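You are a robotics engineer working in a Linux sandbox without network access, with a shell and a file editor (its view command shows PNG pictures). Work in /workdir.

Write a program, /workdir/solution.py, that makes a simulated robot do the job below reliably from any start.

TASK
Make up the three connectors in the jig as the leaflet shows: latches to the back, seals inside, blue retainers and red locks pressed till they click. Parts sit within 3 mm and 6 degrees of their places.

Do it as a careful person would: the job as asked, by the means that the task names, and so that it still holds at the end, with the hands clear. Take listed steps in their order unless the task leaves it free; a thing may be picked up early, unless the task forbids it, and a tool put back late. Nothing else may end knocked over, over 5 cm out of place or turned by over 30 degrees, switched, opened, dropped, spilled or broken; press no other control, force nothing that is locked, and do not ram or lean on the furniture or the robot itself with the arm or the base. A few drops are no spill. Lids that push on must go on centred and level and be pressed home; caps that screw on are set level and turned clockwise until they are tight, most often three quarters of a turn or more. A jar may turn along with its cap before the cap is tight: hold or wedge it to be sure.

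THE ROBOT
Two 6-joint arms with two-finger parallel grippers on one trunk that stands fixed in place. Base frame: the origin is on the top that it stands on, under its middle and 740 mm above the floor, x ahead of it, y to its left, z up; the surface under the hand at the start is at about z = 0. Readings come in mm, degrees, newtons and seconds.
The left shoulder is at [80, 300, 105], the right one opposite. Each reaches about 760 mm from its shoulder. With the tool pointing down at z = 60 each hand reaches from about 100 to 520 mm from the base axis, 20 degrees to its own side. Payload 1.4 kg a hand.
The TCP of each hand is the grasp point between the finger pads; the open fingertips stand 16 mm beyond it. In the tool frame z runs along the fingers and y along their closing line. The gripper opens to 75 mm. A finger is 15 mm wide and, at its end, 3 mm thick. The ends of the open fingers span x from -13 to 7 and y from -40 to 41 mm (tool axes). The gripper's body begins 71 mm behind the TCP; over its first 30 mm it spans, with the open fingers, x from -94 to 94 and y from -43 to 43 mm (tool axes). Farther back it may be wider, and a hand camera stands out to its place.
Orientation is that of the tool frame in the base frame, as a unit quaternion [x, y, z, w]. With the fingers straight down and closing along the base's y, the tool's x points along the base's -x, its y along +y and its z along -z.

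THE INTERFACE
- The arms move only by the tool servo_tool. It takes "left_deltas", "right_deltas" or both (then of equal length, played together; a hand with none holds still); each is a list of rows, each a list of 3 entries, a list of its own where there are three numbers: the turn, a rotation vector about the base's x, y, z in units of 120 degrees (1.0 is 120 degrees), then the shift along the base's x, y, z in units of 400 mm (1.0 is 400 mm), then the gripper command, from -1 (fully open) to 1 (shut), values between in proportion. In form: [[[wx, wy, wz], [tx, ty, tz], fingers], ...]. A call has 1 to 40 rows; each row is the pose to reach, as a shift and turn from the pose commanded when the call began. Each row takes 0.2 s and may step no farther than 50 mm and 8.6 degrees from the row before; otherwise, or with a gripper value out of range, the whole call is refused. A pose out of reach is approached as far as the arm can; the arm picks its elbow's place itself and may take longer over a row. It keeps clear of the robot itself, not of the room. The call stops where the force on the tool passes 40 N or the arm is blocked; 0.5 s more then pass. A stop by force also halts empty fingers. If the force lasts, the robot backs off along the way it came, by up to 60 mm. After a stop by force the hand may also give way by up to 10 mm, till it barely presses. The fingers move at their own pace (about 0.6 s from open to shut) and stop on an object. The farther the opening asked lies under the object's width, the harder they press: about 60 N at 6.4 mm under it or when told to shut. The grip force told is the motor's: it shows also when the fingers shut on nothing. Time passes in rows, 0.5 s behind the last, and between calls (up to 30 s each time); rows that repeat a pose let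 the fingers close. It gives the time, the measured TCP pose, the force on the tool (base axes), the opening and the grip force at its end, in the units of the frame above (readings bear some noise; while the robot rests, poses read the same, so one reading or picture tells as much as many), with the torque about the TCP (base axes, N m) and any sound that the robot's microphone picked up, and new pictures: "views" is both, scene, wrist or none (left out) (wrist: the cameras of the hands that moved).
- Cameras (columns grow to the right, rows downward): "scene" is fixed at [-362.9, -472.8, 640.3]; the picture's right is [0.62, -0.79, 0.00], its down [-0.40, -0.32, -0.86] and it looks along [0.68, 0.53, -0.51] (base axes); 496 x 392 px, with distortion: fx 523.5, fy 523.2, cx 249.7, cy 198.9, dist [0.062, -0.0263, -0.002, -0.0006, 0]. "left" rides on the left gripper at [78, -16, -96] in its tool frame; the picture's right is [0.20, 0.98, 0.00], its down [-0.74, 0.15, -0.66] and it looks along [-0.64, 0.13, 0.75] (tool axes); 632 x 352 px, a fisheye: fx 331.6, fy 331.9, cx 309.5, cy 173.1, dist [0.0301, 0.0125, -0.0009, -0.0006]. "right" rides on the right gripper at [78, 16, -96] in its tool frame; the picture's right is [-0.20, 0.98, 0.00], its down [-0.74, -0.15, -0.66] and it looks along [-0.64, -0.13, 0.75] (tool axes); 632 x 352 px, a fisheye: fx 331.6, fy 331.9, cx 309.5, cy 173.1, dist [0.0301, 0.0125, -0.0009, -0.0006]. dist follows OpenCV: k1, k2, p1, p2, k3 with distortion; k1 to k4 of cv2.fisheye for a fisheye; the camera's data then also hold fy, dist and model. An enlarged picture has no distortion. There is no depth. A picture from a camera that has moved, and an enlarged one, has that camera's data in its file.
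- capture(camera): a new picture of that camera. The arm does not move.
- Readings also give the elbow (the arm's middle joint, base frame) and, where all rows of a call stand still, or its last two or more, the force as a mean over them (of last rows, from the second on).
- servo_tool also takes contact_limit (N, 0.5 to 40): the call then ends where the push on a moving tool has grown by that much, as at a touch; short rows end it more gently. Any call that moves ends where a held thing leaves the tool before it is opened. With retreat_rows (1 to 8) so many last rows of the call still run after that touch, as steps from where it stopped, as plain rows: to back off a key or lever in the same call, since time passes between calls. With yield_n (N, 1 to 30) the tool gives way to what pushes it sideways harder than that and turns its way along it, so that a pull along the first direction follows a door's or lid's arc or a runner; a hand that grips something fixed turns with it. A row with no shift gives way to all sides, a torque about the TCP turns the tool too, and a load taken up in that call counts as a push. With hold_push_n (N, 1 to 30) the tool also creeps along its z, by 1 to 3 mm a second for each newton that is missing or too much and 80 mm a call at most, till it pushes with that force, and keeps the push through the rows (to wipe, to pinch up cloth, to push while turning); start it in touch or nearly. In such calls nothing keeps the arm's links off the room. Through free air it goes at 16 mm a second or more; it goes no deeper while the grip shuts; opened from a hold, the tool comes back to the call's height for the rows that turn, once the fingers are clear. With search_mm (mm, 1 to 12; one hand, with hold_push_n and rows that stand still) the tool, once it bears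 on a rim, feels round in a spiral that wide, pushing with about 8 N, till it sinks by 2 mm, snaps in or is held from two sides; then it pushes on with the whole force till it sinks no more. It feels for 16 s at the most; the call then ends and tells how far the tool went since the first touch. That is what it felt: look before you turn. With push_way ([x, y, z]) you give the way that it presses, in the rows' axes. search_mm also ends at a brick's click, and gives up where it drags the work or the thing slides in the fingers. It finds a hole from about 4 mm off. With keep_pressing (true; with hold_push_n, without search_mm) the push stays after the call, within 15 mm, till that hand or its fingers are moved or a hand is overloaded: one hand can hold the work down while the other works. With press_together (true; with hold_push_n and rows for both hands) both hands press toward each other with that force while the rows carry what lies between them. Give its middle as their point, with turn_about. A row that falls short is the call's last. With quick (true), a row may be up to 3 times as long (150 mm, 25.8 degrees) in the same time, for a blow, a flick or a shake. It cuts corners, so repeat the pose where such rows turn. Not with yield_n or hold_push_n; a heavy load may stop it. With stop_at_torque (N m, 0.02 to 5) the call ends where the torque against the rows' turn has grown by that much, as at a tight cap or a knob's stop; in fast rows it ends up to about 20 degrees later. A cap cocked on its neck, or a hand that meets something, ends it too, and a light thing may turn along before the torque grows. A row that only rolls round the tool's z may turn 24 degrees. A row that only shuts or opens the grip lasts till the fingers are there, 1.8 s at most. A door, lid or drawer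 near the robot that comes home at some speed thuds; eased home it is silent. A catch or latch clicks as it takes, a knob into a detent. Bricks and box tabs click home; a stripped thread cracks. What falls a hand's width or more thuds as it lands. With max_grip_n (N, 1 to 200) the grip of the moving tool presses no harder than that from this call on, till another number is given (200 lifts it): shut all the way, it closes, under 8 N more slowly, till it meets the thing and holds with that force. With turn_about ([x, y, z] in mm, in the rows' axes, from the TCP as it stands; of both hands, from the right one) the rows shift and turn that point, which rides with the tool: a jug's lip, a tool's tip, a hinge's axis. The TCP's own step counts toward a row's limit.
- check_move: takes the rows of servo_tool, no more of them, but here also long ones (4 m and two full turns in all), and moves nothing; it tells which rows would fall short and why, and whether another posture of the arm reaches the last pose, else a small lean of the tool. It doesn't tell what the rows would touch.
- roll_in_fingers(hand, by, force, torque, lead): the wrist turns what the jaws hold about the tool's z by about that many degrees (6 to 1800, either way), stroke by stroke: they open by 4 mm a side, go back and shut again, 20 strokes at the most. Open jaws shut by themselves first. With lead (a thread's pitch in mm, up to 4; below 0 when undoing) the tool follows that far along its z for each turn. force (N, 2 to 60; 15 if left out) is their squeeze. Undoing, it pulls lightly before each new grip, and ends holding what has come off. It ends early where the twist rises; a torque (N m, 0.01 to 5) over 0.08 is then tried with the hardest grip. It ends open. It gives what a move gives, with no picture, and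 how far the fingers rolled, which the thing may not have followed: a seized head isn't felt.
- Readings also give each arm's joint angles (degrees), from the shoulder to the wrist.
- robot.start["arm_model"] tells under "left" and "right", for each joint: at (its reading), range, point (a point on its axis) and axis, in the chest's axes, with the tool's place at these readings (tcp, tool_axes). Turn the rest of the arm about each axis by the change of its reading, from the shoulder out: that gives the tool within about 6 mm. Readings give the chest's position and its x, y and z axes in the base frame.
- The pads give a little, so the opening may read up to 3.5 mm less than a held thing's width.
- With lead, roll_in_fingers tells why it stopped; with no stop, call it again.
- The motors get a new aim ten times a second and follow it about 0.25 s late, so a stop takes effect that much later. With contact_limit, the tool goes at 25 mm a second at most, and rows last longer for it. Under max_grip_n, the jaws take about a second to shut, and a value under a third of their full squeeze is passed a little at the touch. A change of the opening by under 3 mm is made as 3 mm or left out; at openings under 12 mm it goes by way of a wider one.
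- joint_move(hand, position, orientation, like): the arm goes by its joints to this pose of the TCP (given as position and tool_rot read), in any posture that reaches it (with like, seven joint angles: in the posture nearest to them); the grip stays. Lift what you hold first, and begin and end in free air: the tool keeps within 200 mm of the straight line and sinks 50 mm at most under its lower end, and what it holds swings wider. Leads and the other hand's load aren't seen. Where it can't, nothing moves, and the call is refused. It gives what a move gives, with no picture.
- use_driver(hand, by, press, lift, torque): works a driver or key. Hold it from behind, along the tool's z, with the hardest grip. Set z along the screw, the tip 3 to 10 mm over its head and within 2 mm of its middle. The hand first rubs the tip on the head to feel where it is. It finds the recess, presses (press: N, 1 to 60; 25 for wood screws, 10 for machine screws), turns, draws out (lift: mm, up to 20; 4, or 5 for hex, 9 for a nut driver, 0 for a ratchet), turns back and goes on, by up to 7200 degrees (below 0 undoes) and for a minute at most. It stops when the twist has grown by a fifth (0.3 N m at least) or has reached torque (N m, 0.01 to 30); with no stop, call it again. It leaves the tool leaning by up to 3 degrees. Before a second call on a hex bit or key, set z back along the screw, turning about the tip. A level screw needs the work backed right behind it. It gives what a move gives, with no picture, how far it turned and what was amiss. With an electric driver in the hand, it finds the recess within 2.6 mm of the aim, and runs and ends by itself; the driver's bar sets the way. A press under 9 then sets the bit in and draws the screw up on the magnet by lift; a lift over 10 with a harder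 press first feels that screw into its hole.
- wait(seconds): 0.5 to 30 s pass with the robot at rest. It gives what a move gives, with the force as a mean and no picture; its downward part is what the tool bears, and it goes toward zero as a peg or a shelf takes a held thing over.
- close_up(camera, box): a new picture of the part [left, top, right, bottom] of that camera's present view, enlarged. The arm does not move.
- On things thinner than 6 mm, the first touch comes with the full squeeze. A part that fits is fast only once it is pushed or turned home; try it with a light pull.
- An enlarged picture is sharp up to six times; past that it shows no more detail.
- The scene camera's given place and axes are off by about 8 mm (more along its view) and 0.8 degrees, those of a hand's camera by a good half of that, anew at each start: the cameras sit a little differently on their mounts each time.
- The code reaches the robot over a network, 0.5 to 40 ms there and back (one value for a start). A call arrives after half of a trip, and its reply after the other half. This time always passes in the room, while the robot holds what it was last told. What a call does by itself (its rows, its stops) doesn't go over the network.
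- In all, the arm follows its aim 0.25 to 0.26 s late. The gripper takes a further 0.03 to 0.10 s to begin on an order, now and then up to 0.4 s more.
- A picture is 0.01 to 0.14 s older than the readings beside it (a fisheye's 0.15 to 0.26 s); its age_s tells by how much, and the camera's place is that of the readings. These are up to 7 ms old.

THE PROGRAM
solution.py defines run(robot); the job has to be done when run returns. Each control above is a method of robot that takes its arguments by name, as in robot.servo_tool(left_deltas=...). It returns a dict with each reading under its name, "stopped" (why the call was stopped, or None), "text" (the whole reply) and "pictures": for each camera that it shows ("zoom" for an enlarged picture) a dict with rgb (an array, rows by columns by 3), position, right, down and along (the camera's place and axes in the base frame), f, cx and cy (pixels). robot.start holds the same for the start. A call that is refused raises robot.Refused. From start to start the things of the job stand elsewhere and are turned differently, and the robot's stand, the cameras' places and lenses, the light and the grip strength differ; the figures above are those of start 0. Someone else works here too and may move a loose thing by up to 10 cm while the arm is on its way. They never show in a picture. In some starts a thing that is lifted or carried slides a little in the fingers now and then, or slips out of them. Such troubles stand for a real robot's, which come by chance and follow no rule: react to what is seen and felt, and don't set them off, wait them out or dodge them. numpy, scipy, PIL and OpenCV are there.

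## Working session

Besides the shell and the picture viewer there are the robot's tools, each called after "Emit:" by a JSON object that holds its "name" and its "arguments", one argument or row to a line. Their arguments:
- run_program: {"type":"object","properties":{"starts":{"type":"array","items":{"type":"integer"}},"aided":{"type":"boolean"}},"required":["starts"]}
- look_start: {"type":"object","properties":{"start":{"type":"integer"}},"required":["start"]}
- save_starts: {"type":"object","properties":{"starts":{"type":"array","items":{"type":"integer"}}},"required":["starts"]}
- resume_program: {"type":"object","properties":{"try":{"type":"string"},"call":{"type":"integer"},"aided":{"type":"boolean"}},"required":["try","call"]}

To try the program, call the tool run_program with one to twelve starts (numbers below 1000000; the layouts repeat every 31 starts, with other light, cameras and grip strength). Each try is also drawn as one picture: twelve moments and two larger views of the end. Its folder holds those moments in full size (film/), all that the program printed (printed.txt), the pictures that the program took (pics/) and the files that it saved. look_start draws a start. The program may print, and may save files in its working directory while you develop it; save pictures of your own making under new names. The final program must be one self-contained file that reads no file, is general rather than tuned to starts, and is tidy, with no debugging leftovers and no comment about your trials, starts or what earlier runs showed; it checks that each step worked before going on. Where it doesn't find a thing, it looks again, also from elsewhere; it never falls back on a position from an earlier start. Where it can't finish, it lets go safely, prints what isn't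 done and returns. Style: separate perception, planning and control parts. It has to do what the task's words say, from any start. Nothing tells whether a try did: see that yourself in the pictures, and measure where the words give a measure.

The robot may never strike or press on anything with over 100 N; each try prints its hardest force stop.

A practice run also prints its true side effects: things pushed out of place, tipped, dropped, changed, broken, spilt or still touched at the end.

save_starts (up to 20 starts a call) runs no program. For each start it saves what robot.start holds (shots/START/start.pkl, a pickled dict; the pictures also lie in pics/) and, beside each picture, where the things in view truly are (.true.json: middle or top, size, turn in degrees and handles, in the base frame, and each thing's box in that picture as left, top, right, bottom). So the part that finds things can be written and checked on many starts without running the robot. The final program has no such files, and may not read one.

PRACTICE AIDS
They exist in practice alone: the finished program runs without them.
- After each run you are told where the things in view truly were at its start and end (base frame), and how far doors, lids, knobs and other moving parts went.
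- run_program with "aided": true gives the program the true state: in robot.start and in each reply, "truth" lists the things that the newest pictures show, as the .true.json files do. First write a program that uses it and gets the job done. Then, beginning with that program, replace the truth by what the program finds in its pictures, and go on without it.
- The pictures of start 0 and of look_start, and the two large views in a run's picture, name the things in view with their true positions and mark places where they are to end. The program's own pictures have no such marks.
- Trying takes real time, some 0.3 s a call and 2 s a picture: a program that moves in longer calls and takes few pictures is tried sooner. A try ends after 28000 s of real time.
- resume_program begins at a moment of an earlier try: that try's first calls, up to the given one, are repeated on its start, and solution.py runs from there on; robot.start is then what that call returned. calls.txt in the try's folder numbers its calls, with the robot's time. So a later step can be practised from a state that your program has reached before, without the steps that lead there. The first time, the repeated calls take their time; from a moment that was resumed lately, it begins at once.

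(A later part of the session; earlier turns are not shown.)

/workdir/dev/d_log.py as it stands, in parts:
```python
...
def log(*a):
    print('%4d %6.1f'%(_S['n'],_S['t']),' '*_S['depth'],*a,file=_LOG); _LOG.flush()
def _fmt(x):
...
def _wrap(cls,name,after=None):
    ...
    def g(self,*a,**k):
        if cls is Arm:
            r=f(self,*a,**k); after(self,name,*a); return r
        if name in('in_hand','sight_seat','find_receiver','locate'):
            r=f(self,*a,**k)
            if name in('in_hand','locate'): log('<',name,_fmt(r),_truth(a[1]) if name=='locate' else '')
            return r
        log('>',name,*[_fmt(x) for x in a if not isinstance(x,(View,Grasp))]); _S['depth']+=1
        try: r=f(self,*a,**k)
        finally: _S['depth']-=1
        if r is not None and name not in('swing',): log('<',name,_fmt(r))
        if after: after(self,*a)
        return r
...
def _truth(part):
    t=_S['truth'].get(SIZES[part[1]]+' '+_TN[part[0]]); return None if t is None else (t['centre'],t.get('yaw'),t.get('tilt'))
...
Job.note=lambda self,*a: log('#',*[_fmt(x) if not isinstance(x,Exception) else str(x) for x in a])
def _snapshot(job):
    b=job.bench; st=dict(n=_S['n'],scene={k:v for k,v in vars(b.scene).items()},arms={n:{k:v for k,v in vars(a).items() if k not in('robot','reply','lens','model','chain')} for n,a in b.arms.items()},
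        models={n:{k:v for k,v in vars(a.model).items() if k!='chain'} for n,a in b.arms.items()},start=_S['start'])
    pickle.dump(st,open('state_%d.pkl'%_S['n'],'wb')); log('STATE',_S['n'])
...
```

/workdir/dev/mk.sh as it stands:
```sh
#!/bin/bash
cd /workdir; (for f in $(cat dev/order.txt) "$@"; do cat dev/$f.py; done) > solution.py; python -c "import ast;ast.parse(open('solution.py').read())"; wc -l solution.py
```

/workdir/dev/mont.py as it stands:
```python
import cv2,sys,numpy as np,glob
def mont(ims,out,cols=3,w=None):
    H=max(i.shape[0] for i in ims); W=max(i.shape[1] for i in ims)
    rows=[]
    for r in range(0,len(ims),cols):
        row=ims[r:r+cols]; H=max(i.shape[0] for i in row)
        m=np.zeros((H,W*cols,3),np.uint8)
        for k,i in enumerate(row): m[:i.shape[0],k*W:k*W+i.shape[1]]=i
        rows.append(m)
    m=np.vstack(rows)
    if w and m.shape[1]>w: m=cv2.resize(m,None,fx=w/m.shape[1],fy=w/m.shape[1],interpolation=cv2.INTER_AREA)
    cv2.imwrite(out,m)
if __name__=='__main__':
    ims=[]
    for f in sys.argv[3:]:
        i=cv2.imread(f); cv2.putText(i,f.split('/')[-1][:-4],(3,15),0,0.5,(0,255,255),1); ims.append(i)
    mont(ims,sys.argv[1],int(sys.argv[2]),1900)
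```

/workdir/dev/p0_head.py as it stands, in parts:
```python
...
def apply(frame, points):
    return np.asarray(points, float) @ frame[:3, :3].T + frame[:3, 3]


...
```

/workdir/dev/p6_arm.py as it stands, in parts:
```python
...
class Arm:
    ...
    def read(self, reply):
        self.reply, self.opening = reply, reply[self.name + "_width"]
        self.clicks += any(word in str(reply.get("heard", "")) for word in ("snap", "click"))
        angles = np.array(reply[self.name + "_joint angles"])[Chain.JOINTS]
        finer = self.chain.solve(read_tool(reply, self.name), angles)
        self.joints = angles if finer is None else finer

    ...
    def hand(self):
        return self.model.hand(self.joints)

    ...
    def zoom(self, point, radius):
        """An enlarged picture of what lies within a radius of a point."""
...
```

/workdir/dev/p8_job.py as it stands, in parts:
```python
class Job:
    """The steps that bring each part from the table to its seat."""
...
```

```bash
cd /workdir; cut -c1-170 runs/016_start1/log.txt | grep -v "= push"; python dev/mont.py tmp/a.png 4 $(ls runs/016_start1/ov/*.jpg | tail -12)
```

```text
 376    0.0  STATE 376
 376    0.0  > install (lock, 2)
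 376    0.0   > survey ((lock, 2))
 376    0.0   # plan left 0 None
 376    0.0   > pick left (lock, 2)
 377  538.5      = set_fingers F [0.65, -0.22, -2.35] w 32.0 0.2
 381  546.1      ov1 track lock0 Fit(-0.05/58 <[208.   96.    6.4] yaw-45.5 z[-0.71 -0.7  -0.  ]>)
 381  546.1      ov2 track lock1 Fit(0.14/45 <[207.1  96.3   4.6] yaw-45.3 z[-0.71 -0.7  -0.01]>)
 381  546.1      ov3 track lock2 Fit(0.95/38 <[206.4  97.1   4.6] yaw-45.3 z[-0.71 -0.7  -0.01]>)
 381  546.1    < locate <[206.4  97.1   4.6] yaw-45.3 z[-0.71 -0.7  -0.01]> ([200.0, 90.0, 5.0], -45.0, 90)
 382  548.8      = settle [ 0.22  0.24 -0.25] [-0.14  0.39  0.24] F [1.7, 0.3, 2.3] w 32.0 0.0
 383  550.3      = descend [-0.44 -0.18  2.87] [-0.25  0.1   0.17] F [0.3, -1.8, 4.2] w 32.0 0.0
 384  550.3      ov4 track lock0 Fit(-0.10/72 <[208.1  95.8   6.3] yaw-45.5 z[-0.71 -0.7  -0.01]>)
 384  550.3      ov5 track lock1 Fit(0.14/64 <[207.4  96.6   6.3] yaw-45.5 z[-0.71 -0.7  -0.01]>)
 384  550.3      ov6 track lock2 Fit(0.93/46 <[206.5  97.1   5.4] yaw-45.4 z[-0.71 -0.7  -0.01]>)
 384  550.3    < locate <[206.5  97.1   5.4] yaw-45.4 z[-0.71 -0.7  -0.01]> ([200.0, 90.0, 5.0], -45.0, 90)
 385  552.1      = slide [ 0.1   0.59 -1.49] [ 0.32 -0.11  0.13] F [0.8, 0.8, -2.8] w 32.0 0.2
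 386  554.4      = settle [ 0.15  0.62 -0.1 ] [-0.23  0.22  0.08] F [0.6, 1.1, 1.6] w 32.0 0.1
 387  555.9      = descend [ 0.08 -0.    3.21] [-0.16  0.13 -0.03] F [0.2, -1.3, 3.7] w 32.0 0.2
 388  555.9      ov7 track lock0 Fit(-0.10/72 <[208.   95.9   6.2] yaw-45.5 z[-0.71 -0.7  -0.  ]>)
 388  555.9      ov8 track lock1 Fit(0.14/64 <[207.2  96.7   6.2] yaw-45.5 z[-0.71 -0.7  -0.  ]>)
 388  555.9      ov9 track lock2 Fit(0.96/52 <[206.5  97.5   6.1] yaw-45.5 z[-0.71 -0.7  -0.  ]>)
 388  555.9    < locate <[206.5  97.5   6.1] yaw-45.5 z[-0.71 -0.7  -0.  ]> ([200.0, 90.0, 5.0], -45.0, 90)
 389  559.3      = set_fingers F [-0.44, 1.19, 4.2] w 18.0 16.3
 390  561.4      = slide [ 0.27  0.43 -1.73] [ 0.27 -0.01 -0.06] F [1.0, 0.2, -3.2] w 18.0 16.5
 391  561.4      ov10 track lock2 Fit(0.93/43 <[14.   0.1 23.8] yaw90.1 z[-0.86  0.   -0.51]>)
 391  561.4    < in_hand <[14.   0.1 23.8] yaw90.1 z[-0.86  0.   -0.51]> 
 391  561.4   < pick <[14.   0.1 23.8] yaw90.1 z[-0.86  0.   -0.51]>
 391  561.4      truth ([200.0, 91.0, 45.0], -45.0, 90) ([282.0, 70.0, 31.0], -89.0, 0)
 391  561.4   > turn_lock left (lock, 2) <[14.   0.1 23.8] yaw90.1 z[-0.86  0.   -0.51]>
 391  561.4    > carry left (lock, 2) <[14.   0.1 23.8] yaw90.1 z[-0.86  0.   -0.51]> (<[300.9  67.8  42.5] yaw89.3 z[ 0.6  -0.01  0.8 ]>, <[300.9  67.8  42.5] yaw89.3 z[
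 394  570.3    < carry 0
 395  572.6      = settle [ 0.31  0.08 -1.07] [ 0.06  0.15 -0.02] F [0.4, 1.9, 1.5] w 18.0 16.1
 396  574.1      = descend [-0.22 -0.42  0.41] [-0.09 -0.08  0.18] F [-0.1, 1.8, 0.7] w 18.0 16.1
 397  576.0      = set_fingers F [0.91, -0.26, 1.9] w 18.2 6.8
 398  577.2      = slide [ 0.36 -0.15 -2.37] [ 0.01 -0.07  0.32] F [4.1, -2.9, 1.3] w 18.2 7.2
 399  578.5    # swing 1.50 26.95 49.21 [-0.34 -0.37 -1.68] (3.20, -2.50, 0.60)
 400  579.4    # swing 1.50 23.13 45.74 [ 1.74 -0.6  -1.05] (5.10, -2.40, 1.00)
 401  580.6    # swing 2.30 20.64 43.12 [ 2.1 -0.9 -1. ] (4.40, -0.40, 0.10)
 402  581.7    # swing 3.10 16.85 39.44 [ 1.73 -1.02 -0.8 ] (6.40, -1.70, 0.40)
 403  582.8    # swing 3.90 10.71 33.19 [ 0.9  -0.71 -0.32] (5.20, -3.00, 0.50)
 404  583.7    # swing 3.90 2.45 24.81 [ 0.19 -0.81  0.19] (5.70, -2.10, 1.70)
 405  585.9    # swing 3.90 -30.24 -15.33 [-10.26   3.21  -1.31] (-2.20, 2.30, -1.10)
 406  587.4      = slide [ 0.82  0.71 -0.54] [ 0.11 -0.12 -0.1 ] F [-3.1, 1.8, -1.7] w 18.2 7.3
 407  589.3      = set_fingers F [-3.6, 2.47, -1.2] w 17.8 20.5
 408  590.9      = slide [-0.04  1.51 -3.47] [ 0.38  0.34 -0.29] F [-0.8, 0.1, -3.6] w 17.8 20.6
 409  590.9      ov11 track lock2 Fit(0.44/48 <[ 1.3 -0.8 31.7] yaw90.2 z[-0.44  0.01 -0.9 ]>)
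 409  590.9      ov12 track lock2 Fit(0.84/47 <[-3.6 -0.4 32.1] yaw89.8 z[-0.13  0.   -0.99]>)
 409  590.9      ov13 track lock2 Fit(0.42/48 <[ 4.9 -1.  28.9] yaw90.1 z[-0.64  0.   -0.77]>)
 409  590.9      ov14 track lock2 Fit(0.50/49 <[ 9.1  0.1 24.3] yaw90.0 z[-0.71  0.   -0.71]>)
 409  590.9      ov15 track lock2 Fit(-0.03/31 <[-15.4   0.1  29.6] yaw90.0 z[ 0.57  0.   -0.82]>)
 409  590.9      ov16 track lock2 Fit(-0.01/42 <[-15.8   0.1  33.6] yaw90.0 z[ 0.44 -0.   -0.9 ]>)
 409  590.9      ov17 track lock2 Fit(0.42/55 <[-5.8 -0.1 30.2] yaw89.1 z[ 0.05 -0.02 -1.  ]>)
 409  590.9      ov18 track lock2 Fit(0.84/49 <[-6.4  0.3 36.2] yaw90.2 z[-0.2   0.   -0.98]>)
 409  590.9      ov19 track lock2 Fit(0.86/56 <[-6.   0.1 35.7] yaw90.9 z[-0.19  0.01 -0.98]>)
 409  590.9      ov20 track lock2 Fit(0.54/59 <[-2.9 -0.1 35.9] yaw90.8 z[-0.43  0.01 -0.9 ]>)
 409  590.9      ov21 track lock2 Fit(0.39/62 <[-0.3 -0.2 33.9] yaw89.5 z[-0.52  0.   -0.85]>)
 409  590.9      ov22 track lock2 Fit(0.28/53 <[ 8.2 -1.8 25.1] yaw90.5 z[-0.68  0.02 -0.73]>)
 409  590.9      ov23 track lock2 Fit(0.36/65 <[ 9.2 -1.7 24.2] yaw90.8 z[-0.7   0.01 -0.71]>)
 409  590.9      ov24 track lock2 Fit(0.18/53 <[12.6 -1.1 18.6] yaw89.2 z[-0.96  0.01 -0.29]>)
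 409  590.9      ov25 track lock2 Fit(0.27/59 <[15.  -0.2 14. ] yaw89.9 z[-0.99  0.   -0.16]>)
 409  590.9    < in_hand <[-6.   0.1 35.7] yaw90.9 z[-0.19  0.01 -0.98]> 
 409  590.9    > carry left (lock, 2) <[-6.   0.1 35.7] yaw90.9 z[-0.19  0.01 -0.98]> (<[300.9  67.5  42.5] yaw88.5 z[0.19 0.01 0.98]>) 24
 411  593.8    < carry 0
 412  596.1      = settle [ 0.74  0.21 -0.15] [-0.07 -0.14  0.18] F [0.8, 0.8, 2.1] w 17.8 20.9
 413  597.6      = descend [0.53 0.3  0.35] [-0.07 -0.14  0.18] F [1.3, 0.3, 1.7] w 17.8 20.5
 414  599.5      = set_fingers F [0.92, -0.02, 1.97] w 18.2 8.0
 415  600.6      = slide [ 1.82 -0.53 -2.43] [ 0.05 -0.02  0.07] F [5.0, -3.1, 0.5] w 18.2 7.7
 416  602.0    # swing 1.50 2.87 2.77 [ 0.28 -0.62 -1.19] (6.30, -3.80, 0.90)
 417  603.3      = slide [ 0.8   1.12 -1.15] [ 0.34 -0.24  0.11] F [-3.7, 3.1, -1.3] w 18.2 7.8
 418  605.2      = set_fingers F [-3.59, 1.95, -1.53] w 17.8 20.9
 419  606.8      = slide [ 0.15  1.49 -2.69] [0.57 0.23 0.  ] F [-0.5, 0.5, -3.1] w 17.8 20.8
 420  606.8      ov26 track lock2 Fit(0.82/59 <[-5.5  0.  34.5] yaw90.7 z[-0.16  0.01 -0.99]>)
 420  606.8      ov27 track lock2 Fit(0.65/58 <[-6.8  0.1 35.2] yaw90.9 z[-0.13  0.01 -0.99]>)
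 420  606.8      ov28 track lock2 Fit(0.64/59 <[-4.8  0.  35.5] yaw91.0 z[-0.26  0.01 -0.97]>)
 420  606.8      ov29 track lock2 Fit(0.49/62 <[-2.  -0.1 34.8] yaw90.8 z[-0.42  0.01 -0.91]>)
 420  606.8      ov30 track lock2 Fit(-0.20/32 <[-24.3   0.   29.3] yaw91.0 z[ 0.79  0.02 -0.61]>)
 420  606.8      ov31 track lock2 Fit(-0.20/33 <[-23.6   0.   30.6] yaw90.7 z[ 0.57  0.02 -0.82]>)
 420  606.8      ov32 track lock2 Fit(0.04/45 <[-15.2  -0.   33.4] yaw90.9 z[ 0.43  0.02 -0.9 ]>)
 420  606.8      ov33 track lock2 Fit(0.29/49 <[-7.3  0.3 33.8] yaw89.4 z[-0.04 -0.01 -1.  ]>)
 420  606.8      ov34 track lock2 Fit(0.79/49 <[-5.4  0.1 34.3] yaw90.2 z[-0.15 -0.   -0.99]>)
 420  606.8      ov35 track lock2 Fit(0.79/49 <[-5.4  0.1 34.3] yaw90.2 z[-0.15 -0.   -0.99]>)
 420  606.8      ov36 track lock2 Fit(0.64/59 <[-4.8  0.  35.4] yaw90.8 z[-0.25  0.01 -0.97]>)
 420  606.8      ov37 track lock2 Fit(0.49/62 <[-2.8 -0.1 35.9] yaw91.7 z[-0.46  0.02 -0.89]>)
 420  606.8      ov38 track lock2 Fit(0.31/64 <[ 1.8 -0.6 32. ] yaw91.5 z[-0.58  0.01 -0.81]>)
 420  606.8      ov39 track lock2 Fit(0.08/56 <[ 9.1 -1.2 24.1] yaw90.0 z[-0.89  0.   -0.47]>)
 420  606.8      ov40 track lock2 Fit(0.05/51 <[ 8.6 -0.7 23.2] yaw90.2 z[-0.94 -0.   -0.34]>)
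 420  606.8    < in_hand <[-5.5  0.  34.5] yaw90.7 z[-0.16  0.01 -0.99]> 
 420  606.8   < turn_lock <[-5.5  0.  34.5] yaw90.7 z[-0.16  0.01 -0.99]>
 420  606.8   > insert left (lock, 2) <[-5.5  0.  34.5] yaw90.7 z[-0.16  0.01 -0.99]>
 420  606.8    > carry left (lock, 2) <[-5.5  0.  34.5] yaw90.7 z[-0.16  0.01 -0.99]> (<[289.2  67.9  48.5] yaw-90.6 z[0. 0. 1.]>, <[289.2  67.9  48.5] yaw89.4 z[0. 0. 1.
 422  609.2    < carry 1
 423  609.2      ov41 track lock2 Fit(0.88/48 <[-5.4 -0.1 34.3] yaw90.8 z[-0.15  0.   -0.99]>)
 423  609.2    < in_hand <[-5.4 -0.1 34.3] yaw90.8 z[-0.15  0.   -0.99]> 
 423  609.2      ov42 track housing2 Fit(0.81/85 <[271.6  67.2  12.8] yaw-90.6 z[-0.01 -0.    1.  ]>)
 425  614.3      = settle [ 0.01 -0.14  0.7 ] [ 0.03 -0.09  0.19] F [0.0, -0.1, 1.6] w 17.8 20.6
 426  614.3      ov43 track lock2 Fit(0.89/40 <[-5.3 -0.1 34.1] yaw90.6 z[-0.14  0.   -0.99]>)
 426  614.3    < in_hand <[-5.3 -0.1 34.1] yaw90.6 z[-0.14  0.   -0.99]> 
 426  614.3      ov44 track housing2 Fit(0.76/84 <[271.3  67.2  12.1] yaw-90.6 z[ 0. -0.  1.]>)
 427  616.1      = descend [ 0.27 -0.07  0.85] [ 0.55 -0.37  0.47] F [0.5, -0.1, 2.3] w 17.8 20.5
 429  618.6    > let_go left
 430  620.1       = set_fingers F [0.55, -0.24, 1.46] w 29.8 0.0
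 431  622.1       = slide [-0.31  0.34 -3.18] [ 0.35  0.12 -0.09] F [-2.1, 2.1, -4.3] w 29.8 0.0
 431  622.1   > gap_to_seat left (lock, 2)
 432  622.1      ov45 track housing2 Fit(0.77/75 <[271.8  67.5  13.1] yaw-90.7 z[-0. -0.  1.]>)
 432  622.1    # gap 0.93 30.16
 432  622.1   < gap_to_seat 1.06
 432  622.1      truth ([293.0, 69.0, 51.0], 91.0, 0) ([282.0, 70.0, 31.0], -90.0, 0)
 432  622.1   > press_with_tips left (lock, 2)
 433  625.8      = set_fingers F [0.65, -0.09, -2.04] w 0.0 0.1
 437  632.2      = settle [ 0.26 -0.18  0.09] [-0.07 -0.02  0.18] F [-0.3, 0.2, 2.1] w 0.0 0.1
 438  633.9      = descend [-0.07 -0.1   1.89] [ 0.05 -0.02  0.18] F [1.7, -0.1, 3.5] w 0.0 0.1
 438  633.9    > press left <[290.5  67.9  79.2] yaw179.4 z[ 0.  0. -1.]> [ 1.3  0.  16. ] 34
 439  635.2     # press 6 [0.13 0.13 1.28]
 440  636.4     # press 10 [0.25 0.07 0.38]
 441  637.5       ! servo_tool None ['heard: snap'] ['heard']
 441  637.5     # press 14 [ 0.78  0.66 -0.74]
 443  641.1      = slide [ 0.09 -0.38 -3.21] [0.51 0.1  0.18] F [0.2, 0.4, -2.2] w 0.0 0.2
 444  642.7      = set_fingers F [1.23, -0.61, -1.49] w 50.0 0.0
 444  642.7   > gap_to_seat left (lock, 2)
 445  642.7      ov46 track housing2 Fit(0.99/82 <[270.4  68.   13.9] yaw-90.6 z[0.02 0.   1.  ]>)
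 445  642.7    # gap 0.96 29.16
 445  642.7   < gap_to_seat -0.69
 445  642.7      truth ([293.0, 70.0, 50.0], 91.0, 0) ([282.0, 70.0, 31.0], -90.0, 0)
 445  642.7  END real 90 cpu 6 pics 10
```

View /workdir/tmp/a.png

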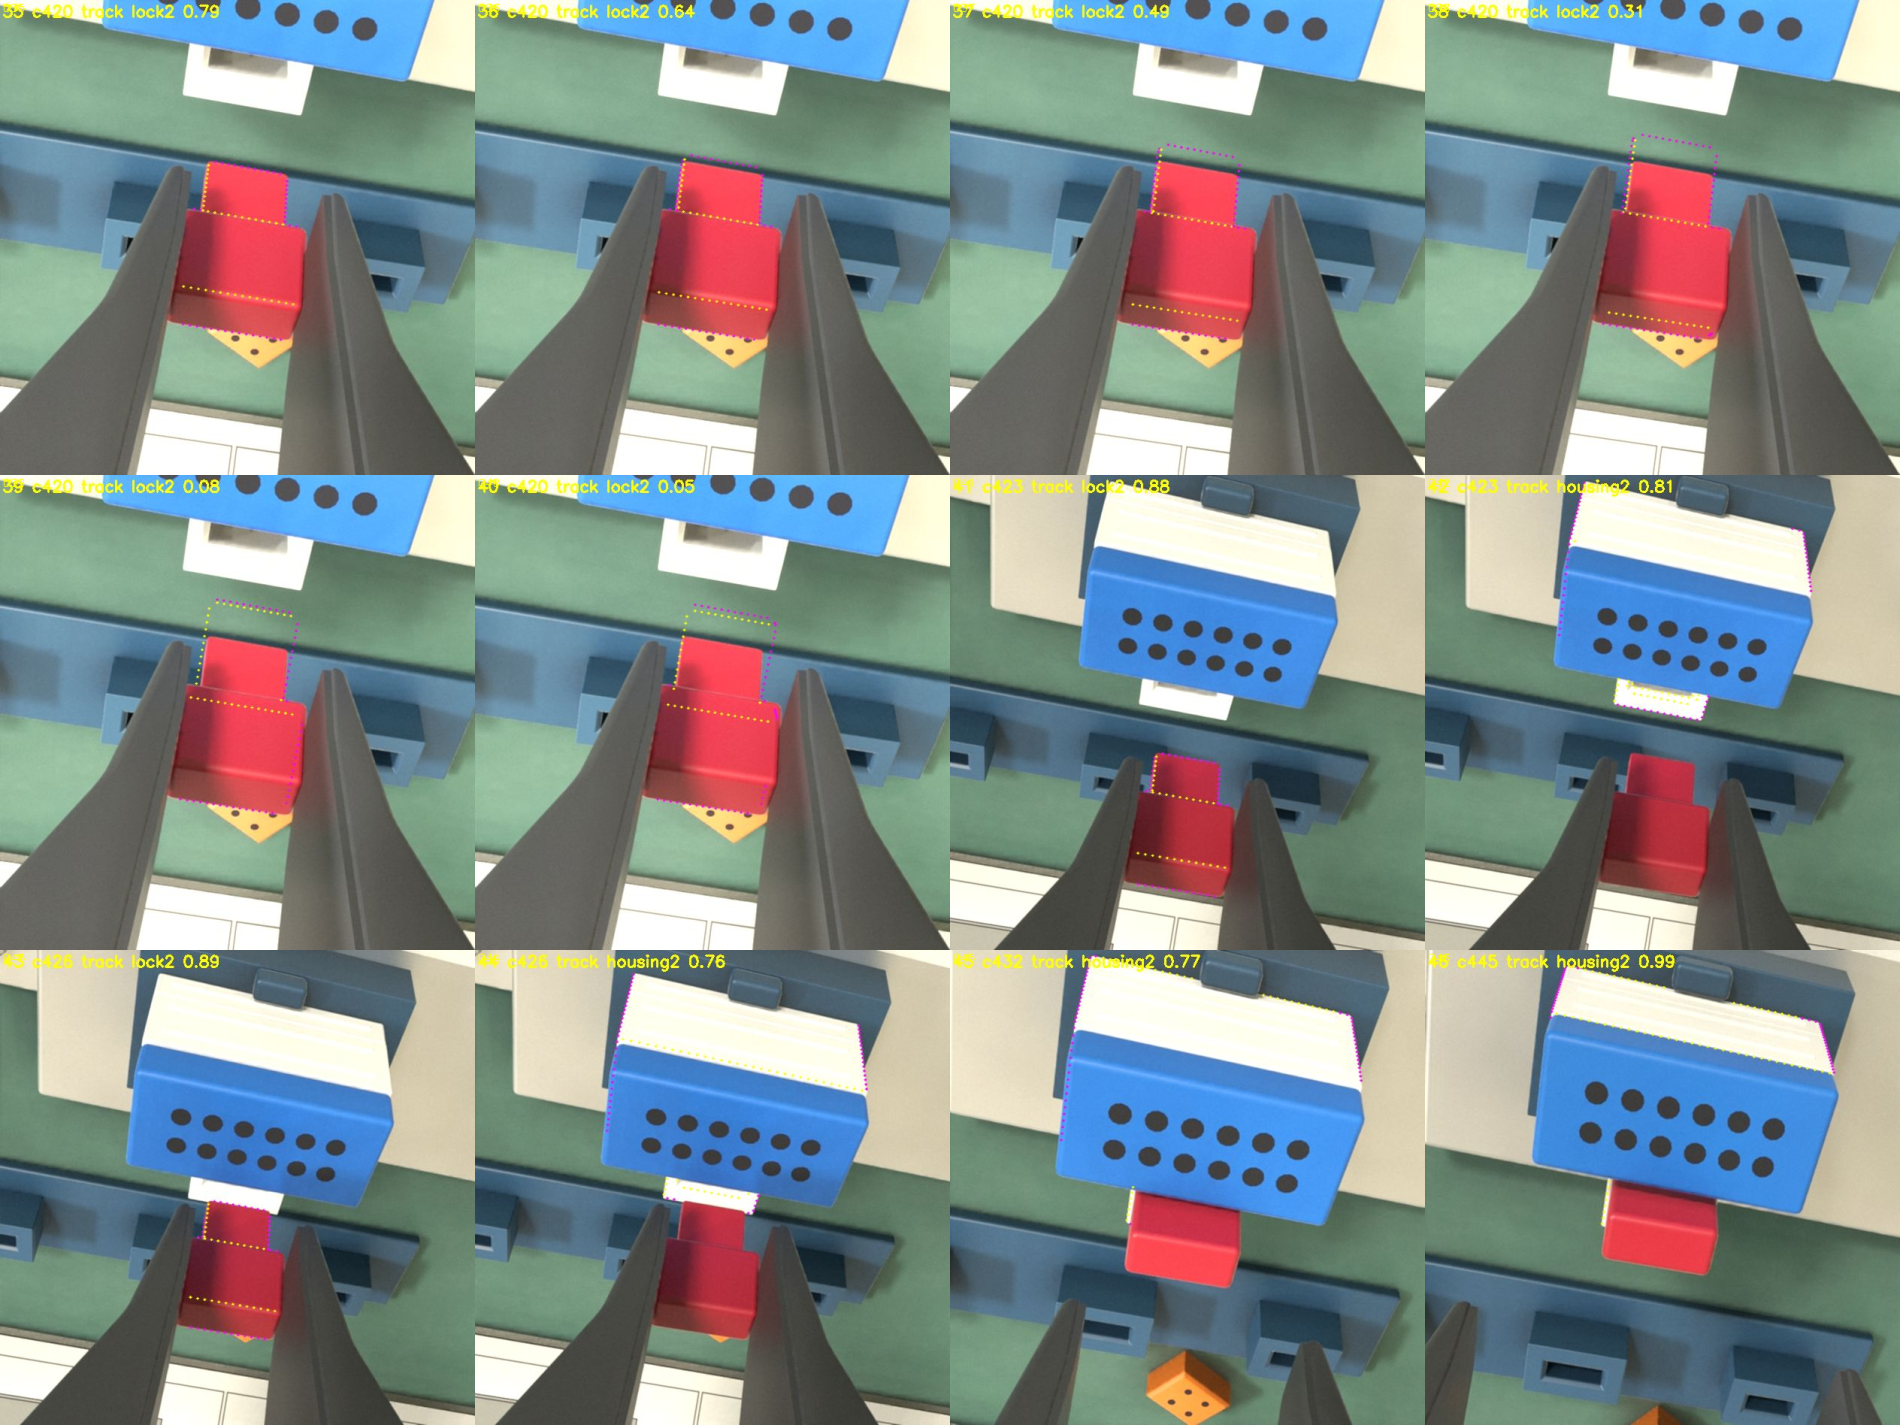

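```bash
cd /workdir/dev && python - <<'E'
s=open('d_log.py').read()
s=s.replace("_truth(a[1]) if name=='locate' else ''","_truth(a[1]),'hand z',a[0].hand[:3,2]")
s=s.replace("def _snapshot(job):","""if 'SWING' in globals():
    _note=Job.note
    def _n2(self,*a):
        _note(self,*a)
        if a[0]=='swing':
            arm=self.bench.arms['left']; v=arm.zoom(apply(arm.hand,(0,0,22)),34); _S['ov']+=1
            cv2.imwrite('ov/s%03d.jpg'%_S['ov'],v.rgb[:,:,::-1].astype(np.uint8)); log('   T',[(_truth((k,2))) for k in('lock','housing')],'hand',_fmt(arm.hand))
    Job.note=_n2
def _snapshot(job):""")
open('d_log.py','w').write(s)
E
echo "RESUME=('/workdir/runs/015_start1/state_376.pkl',1); SWING=1" > d_res.py; ./mk.sh d_res d_log
```

```text
1759 solution.py
```

Emit:
{"name": "resume_program", "arguments": {
  "try": "015_start1",
  "call": 376,
  "aided": true
}}

```text
start 1: the program ran to its end; ended at 633 s after 71 calls; force stops 0; side effects: none; picture: runs/017_start1/film.png
truly, at the start (base frame, mm): small connector housing middle [365.0, 245.0, 18.0], turned -11.0 degrees; small wire seal middle [391.0, 88.0, 5.0], turned 55.0 degrees; medium connector housing middle [89.0, 168.0, 18.0], turned -143.0 degrees; medium wire seal middle [297.0, 398.0, 5.0], turned -178.0 degrees; large connector housing middle [272.0, 480.0, 18.0], turned 117.0 degrees; large wire seal middle [339.0, 175.0, 5.0], turned -25.0 degrees; small retainer middle [182.0, 183.0, 7.0], turned -37.0 degrees; small latch lock middle [185.0, -24.0, 5.0], turned 30.0 degrees; medium retainer middle [145.0, 45.0, 7.0], turned 82.0 degrees; medium latch lock middle [291.0, -25.0, 5.0], turned -36.0 degrees; large retainer middle [389.0, 176.0, 7.0], turned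 89.0 degrees; large latch lock middle [200.0, 90.0, 5.0], turned -45.0 degrees; brake hub middle [308.0, -375.0, 9.0], turned -180.0 degrees; yellow wire reel middle [315.0, -458.0, 23.0], turned 180.0 degrees; blue wire reel middle [226.0, -375.0, 23.0], turned -180.0 degrees; leaflet middle [526.0, 87.0, 133.0], turned -92.0 degrees
truly, at the end (base frame, mm): small connector housing middle [282.0, 230.0, 31.0], turned -90.0 degrees; small wire seal middle [391.0, 88.0, 5.0], turned 55.0 degrees; medium connector housing middle [282.0, 155.0, 31.0], turned -90.0 degrees; medium wire seal middle [297.0, 398.0, 5.0], turned -178.0 degrees; large connector housing middle [282.0, 70.0, 31.0], turned -90.0 degrees; small retainer middle [182.0, 183.0, 7.0], turned -37.0 degrees; small latch lock middle [185.0, -24.0, 5.0], turned 30.0 degrees; medium retainer middle [145.0, 45.0, 7.0], turned 82.0 degrees; medium latch lock middle [291.0, -25.0, 5.0], turned -36.0 degrees; large retainer middle [275.0, 70.0, 50.0], turned -90.0 degrees; large latch lock middle [293.0, 70.0, 50.0], turned 90.0 degrees; blue wire reel middle [226.0, -375.0, 23.0], turned -180.0 degrees; white wire reel middle [226.0, -464.0, 23.0], turned -180.0 degrees; brake hub middle [308.0, -375.0, 9.0], turned -180.0 degrees; yellow wire reel middle [315.0, -458.0, 23.0], turned 180.0 degrees; leaflet middle [526.0, 87.0, 133.0], turned -92.0 degrees
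```

```bash
cd /workdir && grep "swing\|   T\|in_hand\|snap" runs/017_start1/log.txt | cut -c1-220; python dev/mont.py tmp/a.png 4 runs/017_start1/ov/s*.jpg
```

```text
 391  561.1    < in_hand <[14.3  0.1 23.7] yaw90.1 z[-0.86 -0.   -0.51]> ([199.0, 91.0, 45.0], -45.0, 90) hand z [ 0.34  0.33 -0.88]
 399  578.2    # swing 1.50 32.27 54.64 [ 1.32  0.04 -1.99] (2.50, -2.30, 0.50)
 400  578.2       T [([308.0, 71.0, 54.0], 90.0, 39), ([281.0, 70.0, 32.0], -90.0, 3)] hand <[300.2  68.2  69.7] yaw179.6 z[ 0.38 -0.   -0.93]>
 401  579.1    # swing 1.50 27.74 50.11 [ 1.38 -0.36 -1.8 ] (4.70, -1.70, -0.30)
 402  579.1       T [([307.0, 71.0, 55.0], 89.0, 39), ([281.0, 70.0, 32.0], -90.0, 6)] hand <[299.4  67.5  70.8] yaw179.6 z[ 0.38 -0.01 -0.92]>
 403  580.1    # swing 1.50 26.85 49.33 [ 2.61 -0.47 -1.97] (4.90, -2.40, 0.80)
 404  580.1       T [([307.0, 71.0, 55.0], 90.0, 38), ([281.0, 70.0, 32.0], -90.0, 6)] hand <[298.8  67.4  71.2] yaw179.6 z[ 0.38 -0.   -0.92]>
 405  581.3    # swing 2.30 23.43 45.91 [ 1.76 -0.63 -1.55] (4.40, -1.00, -0.70)
 406  581.3       T [([306.0, 71.0, 56.0], 90.0, 38), ([280.0, 70.0, 33.0], -90.0, 7)] hand <[297.8  67.2  71.4] yaw179.8 z[ 0.38 -0.   -0.92]>
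 407  582.5    # swing 3.10 20.12 42.60 [ 1.84 -0.67 -1.39] (4.80, -2.10, 0.00)
 408  582.5       T [([306.0, 71.0, 56.0], 90.0, 36), ([280.0, 70.0, 33.0], -90.0, 8)] hand <[296.5  67.2  72.2] yaw179.8 z[ 0.38 -0.   -0.92]>
 409  583.6    # swing 3.90 15.05 37.41 [ 1.27 -0.37 -1.06] (6.70, -2.20, 1.70)
 410  583.6       T [([305.0, 71.0, 57.0], 90.0, 33), ([280.0, 70.0, 33.0], -90.0, 8)] hand <[294.9  67.4  72.5] yaw179.6 z[ 0.38 -0.   -0.93]>
 411  584.6    # swing 3.90 9.60 31.96 [ 1.2  -0.5  -0.53] (5.40, -2.70, 1.90)
 412  584.6       T [([304.0, 71.0, 57.0], 90.0, 29), ([280.0, 70.0, 33.0], -90.0, 8)] hand <[293.1  67.4  73.2] yaw179.4 z[ 0.38 -0.01 -0.93]>
 413  585.6    # swing 3.90 3.67 26.03 [ 1.03 -0.81  0.16] (5.80, -3.20, 0.50)
 414  585.6       T [([303.0, 71.0, 58.0], 90.0, 22), ([280.0, 70.0, 33.0], -90.0, 8)] hand <[290.8  67.5  74.5] yaw179.3 z[ 0.38 -0.01 -0.93]>
 415  587.5    # swing 3.90 -30.70 -14.63 [-10.43   1.37   0.08] (-1.90, 2.60, -1.50)
 416  587.5       T [([297.0, 72.0, 58.0], 90.0, 10), ([280.0, 70.0, 33.0], -90.0, 7)] hand <[280.2  69.5  75.1] yaw179.2 z[ 0.27 -0.01 -0.96]>
 420  592.6    < in_hand <[-6.5  0.6 34.9] yaw89.6 z[-0.11 -0.01 -0.99]> ([302.0, 73.0, 76.0], 90.0, 9) hand z [ 0.27  0.01 -0.96]
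 423  595.2    < in_hand <[-5.4  0.4 33.2] yaw89.7 z[-0.09 -0.02 -1.  ]> ([289.0, 71.0, 86.0], 90.0, 0) hand z [ 0.12 -0.01 -0.99]
 425  598.4    < in_hand <[-5.4  0.3 33.2] yaw89.7 z[-0.09 -0.02 -1.  ]> ([293.0, 71.0, 70.0], 90.0, 1) hand z [ 0.1  -0.02 -1.  ]
 427  601.2    < in_hand <[-5.3  0.3 33.2] yaw89.8 z[-0.09 -0.02 -1.  ]> ([293.0, 70.0, 69.0], 90.0, 2) hand z [ 0.09 -0.02 -1.  ]
 443  627.4       ! servo_tool None ['heard: snap'] ['heard']
```

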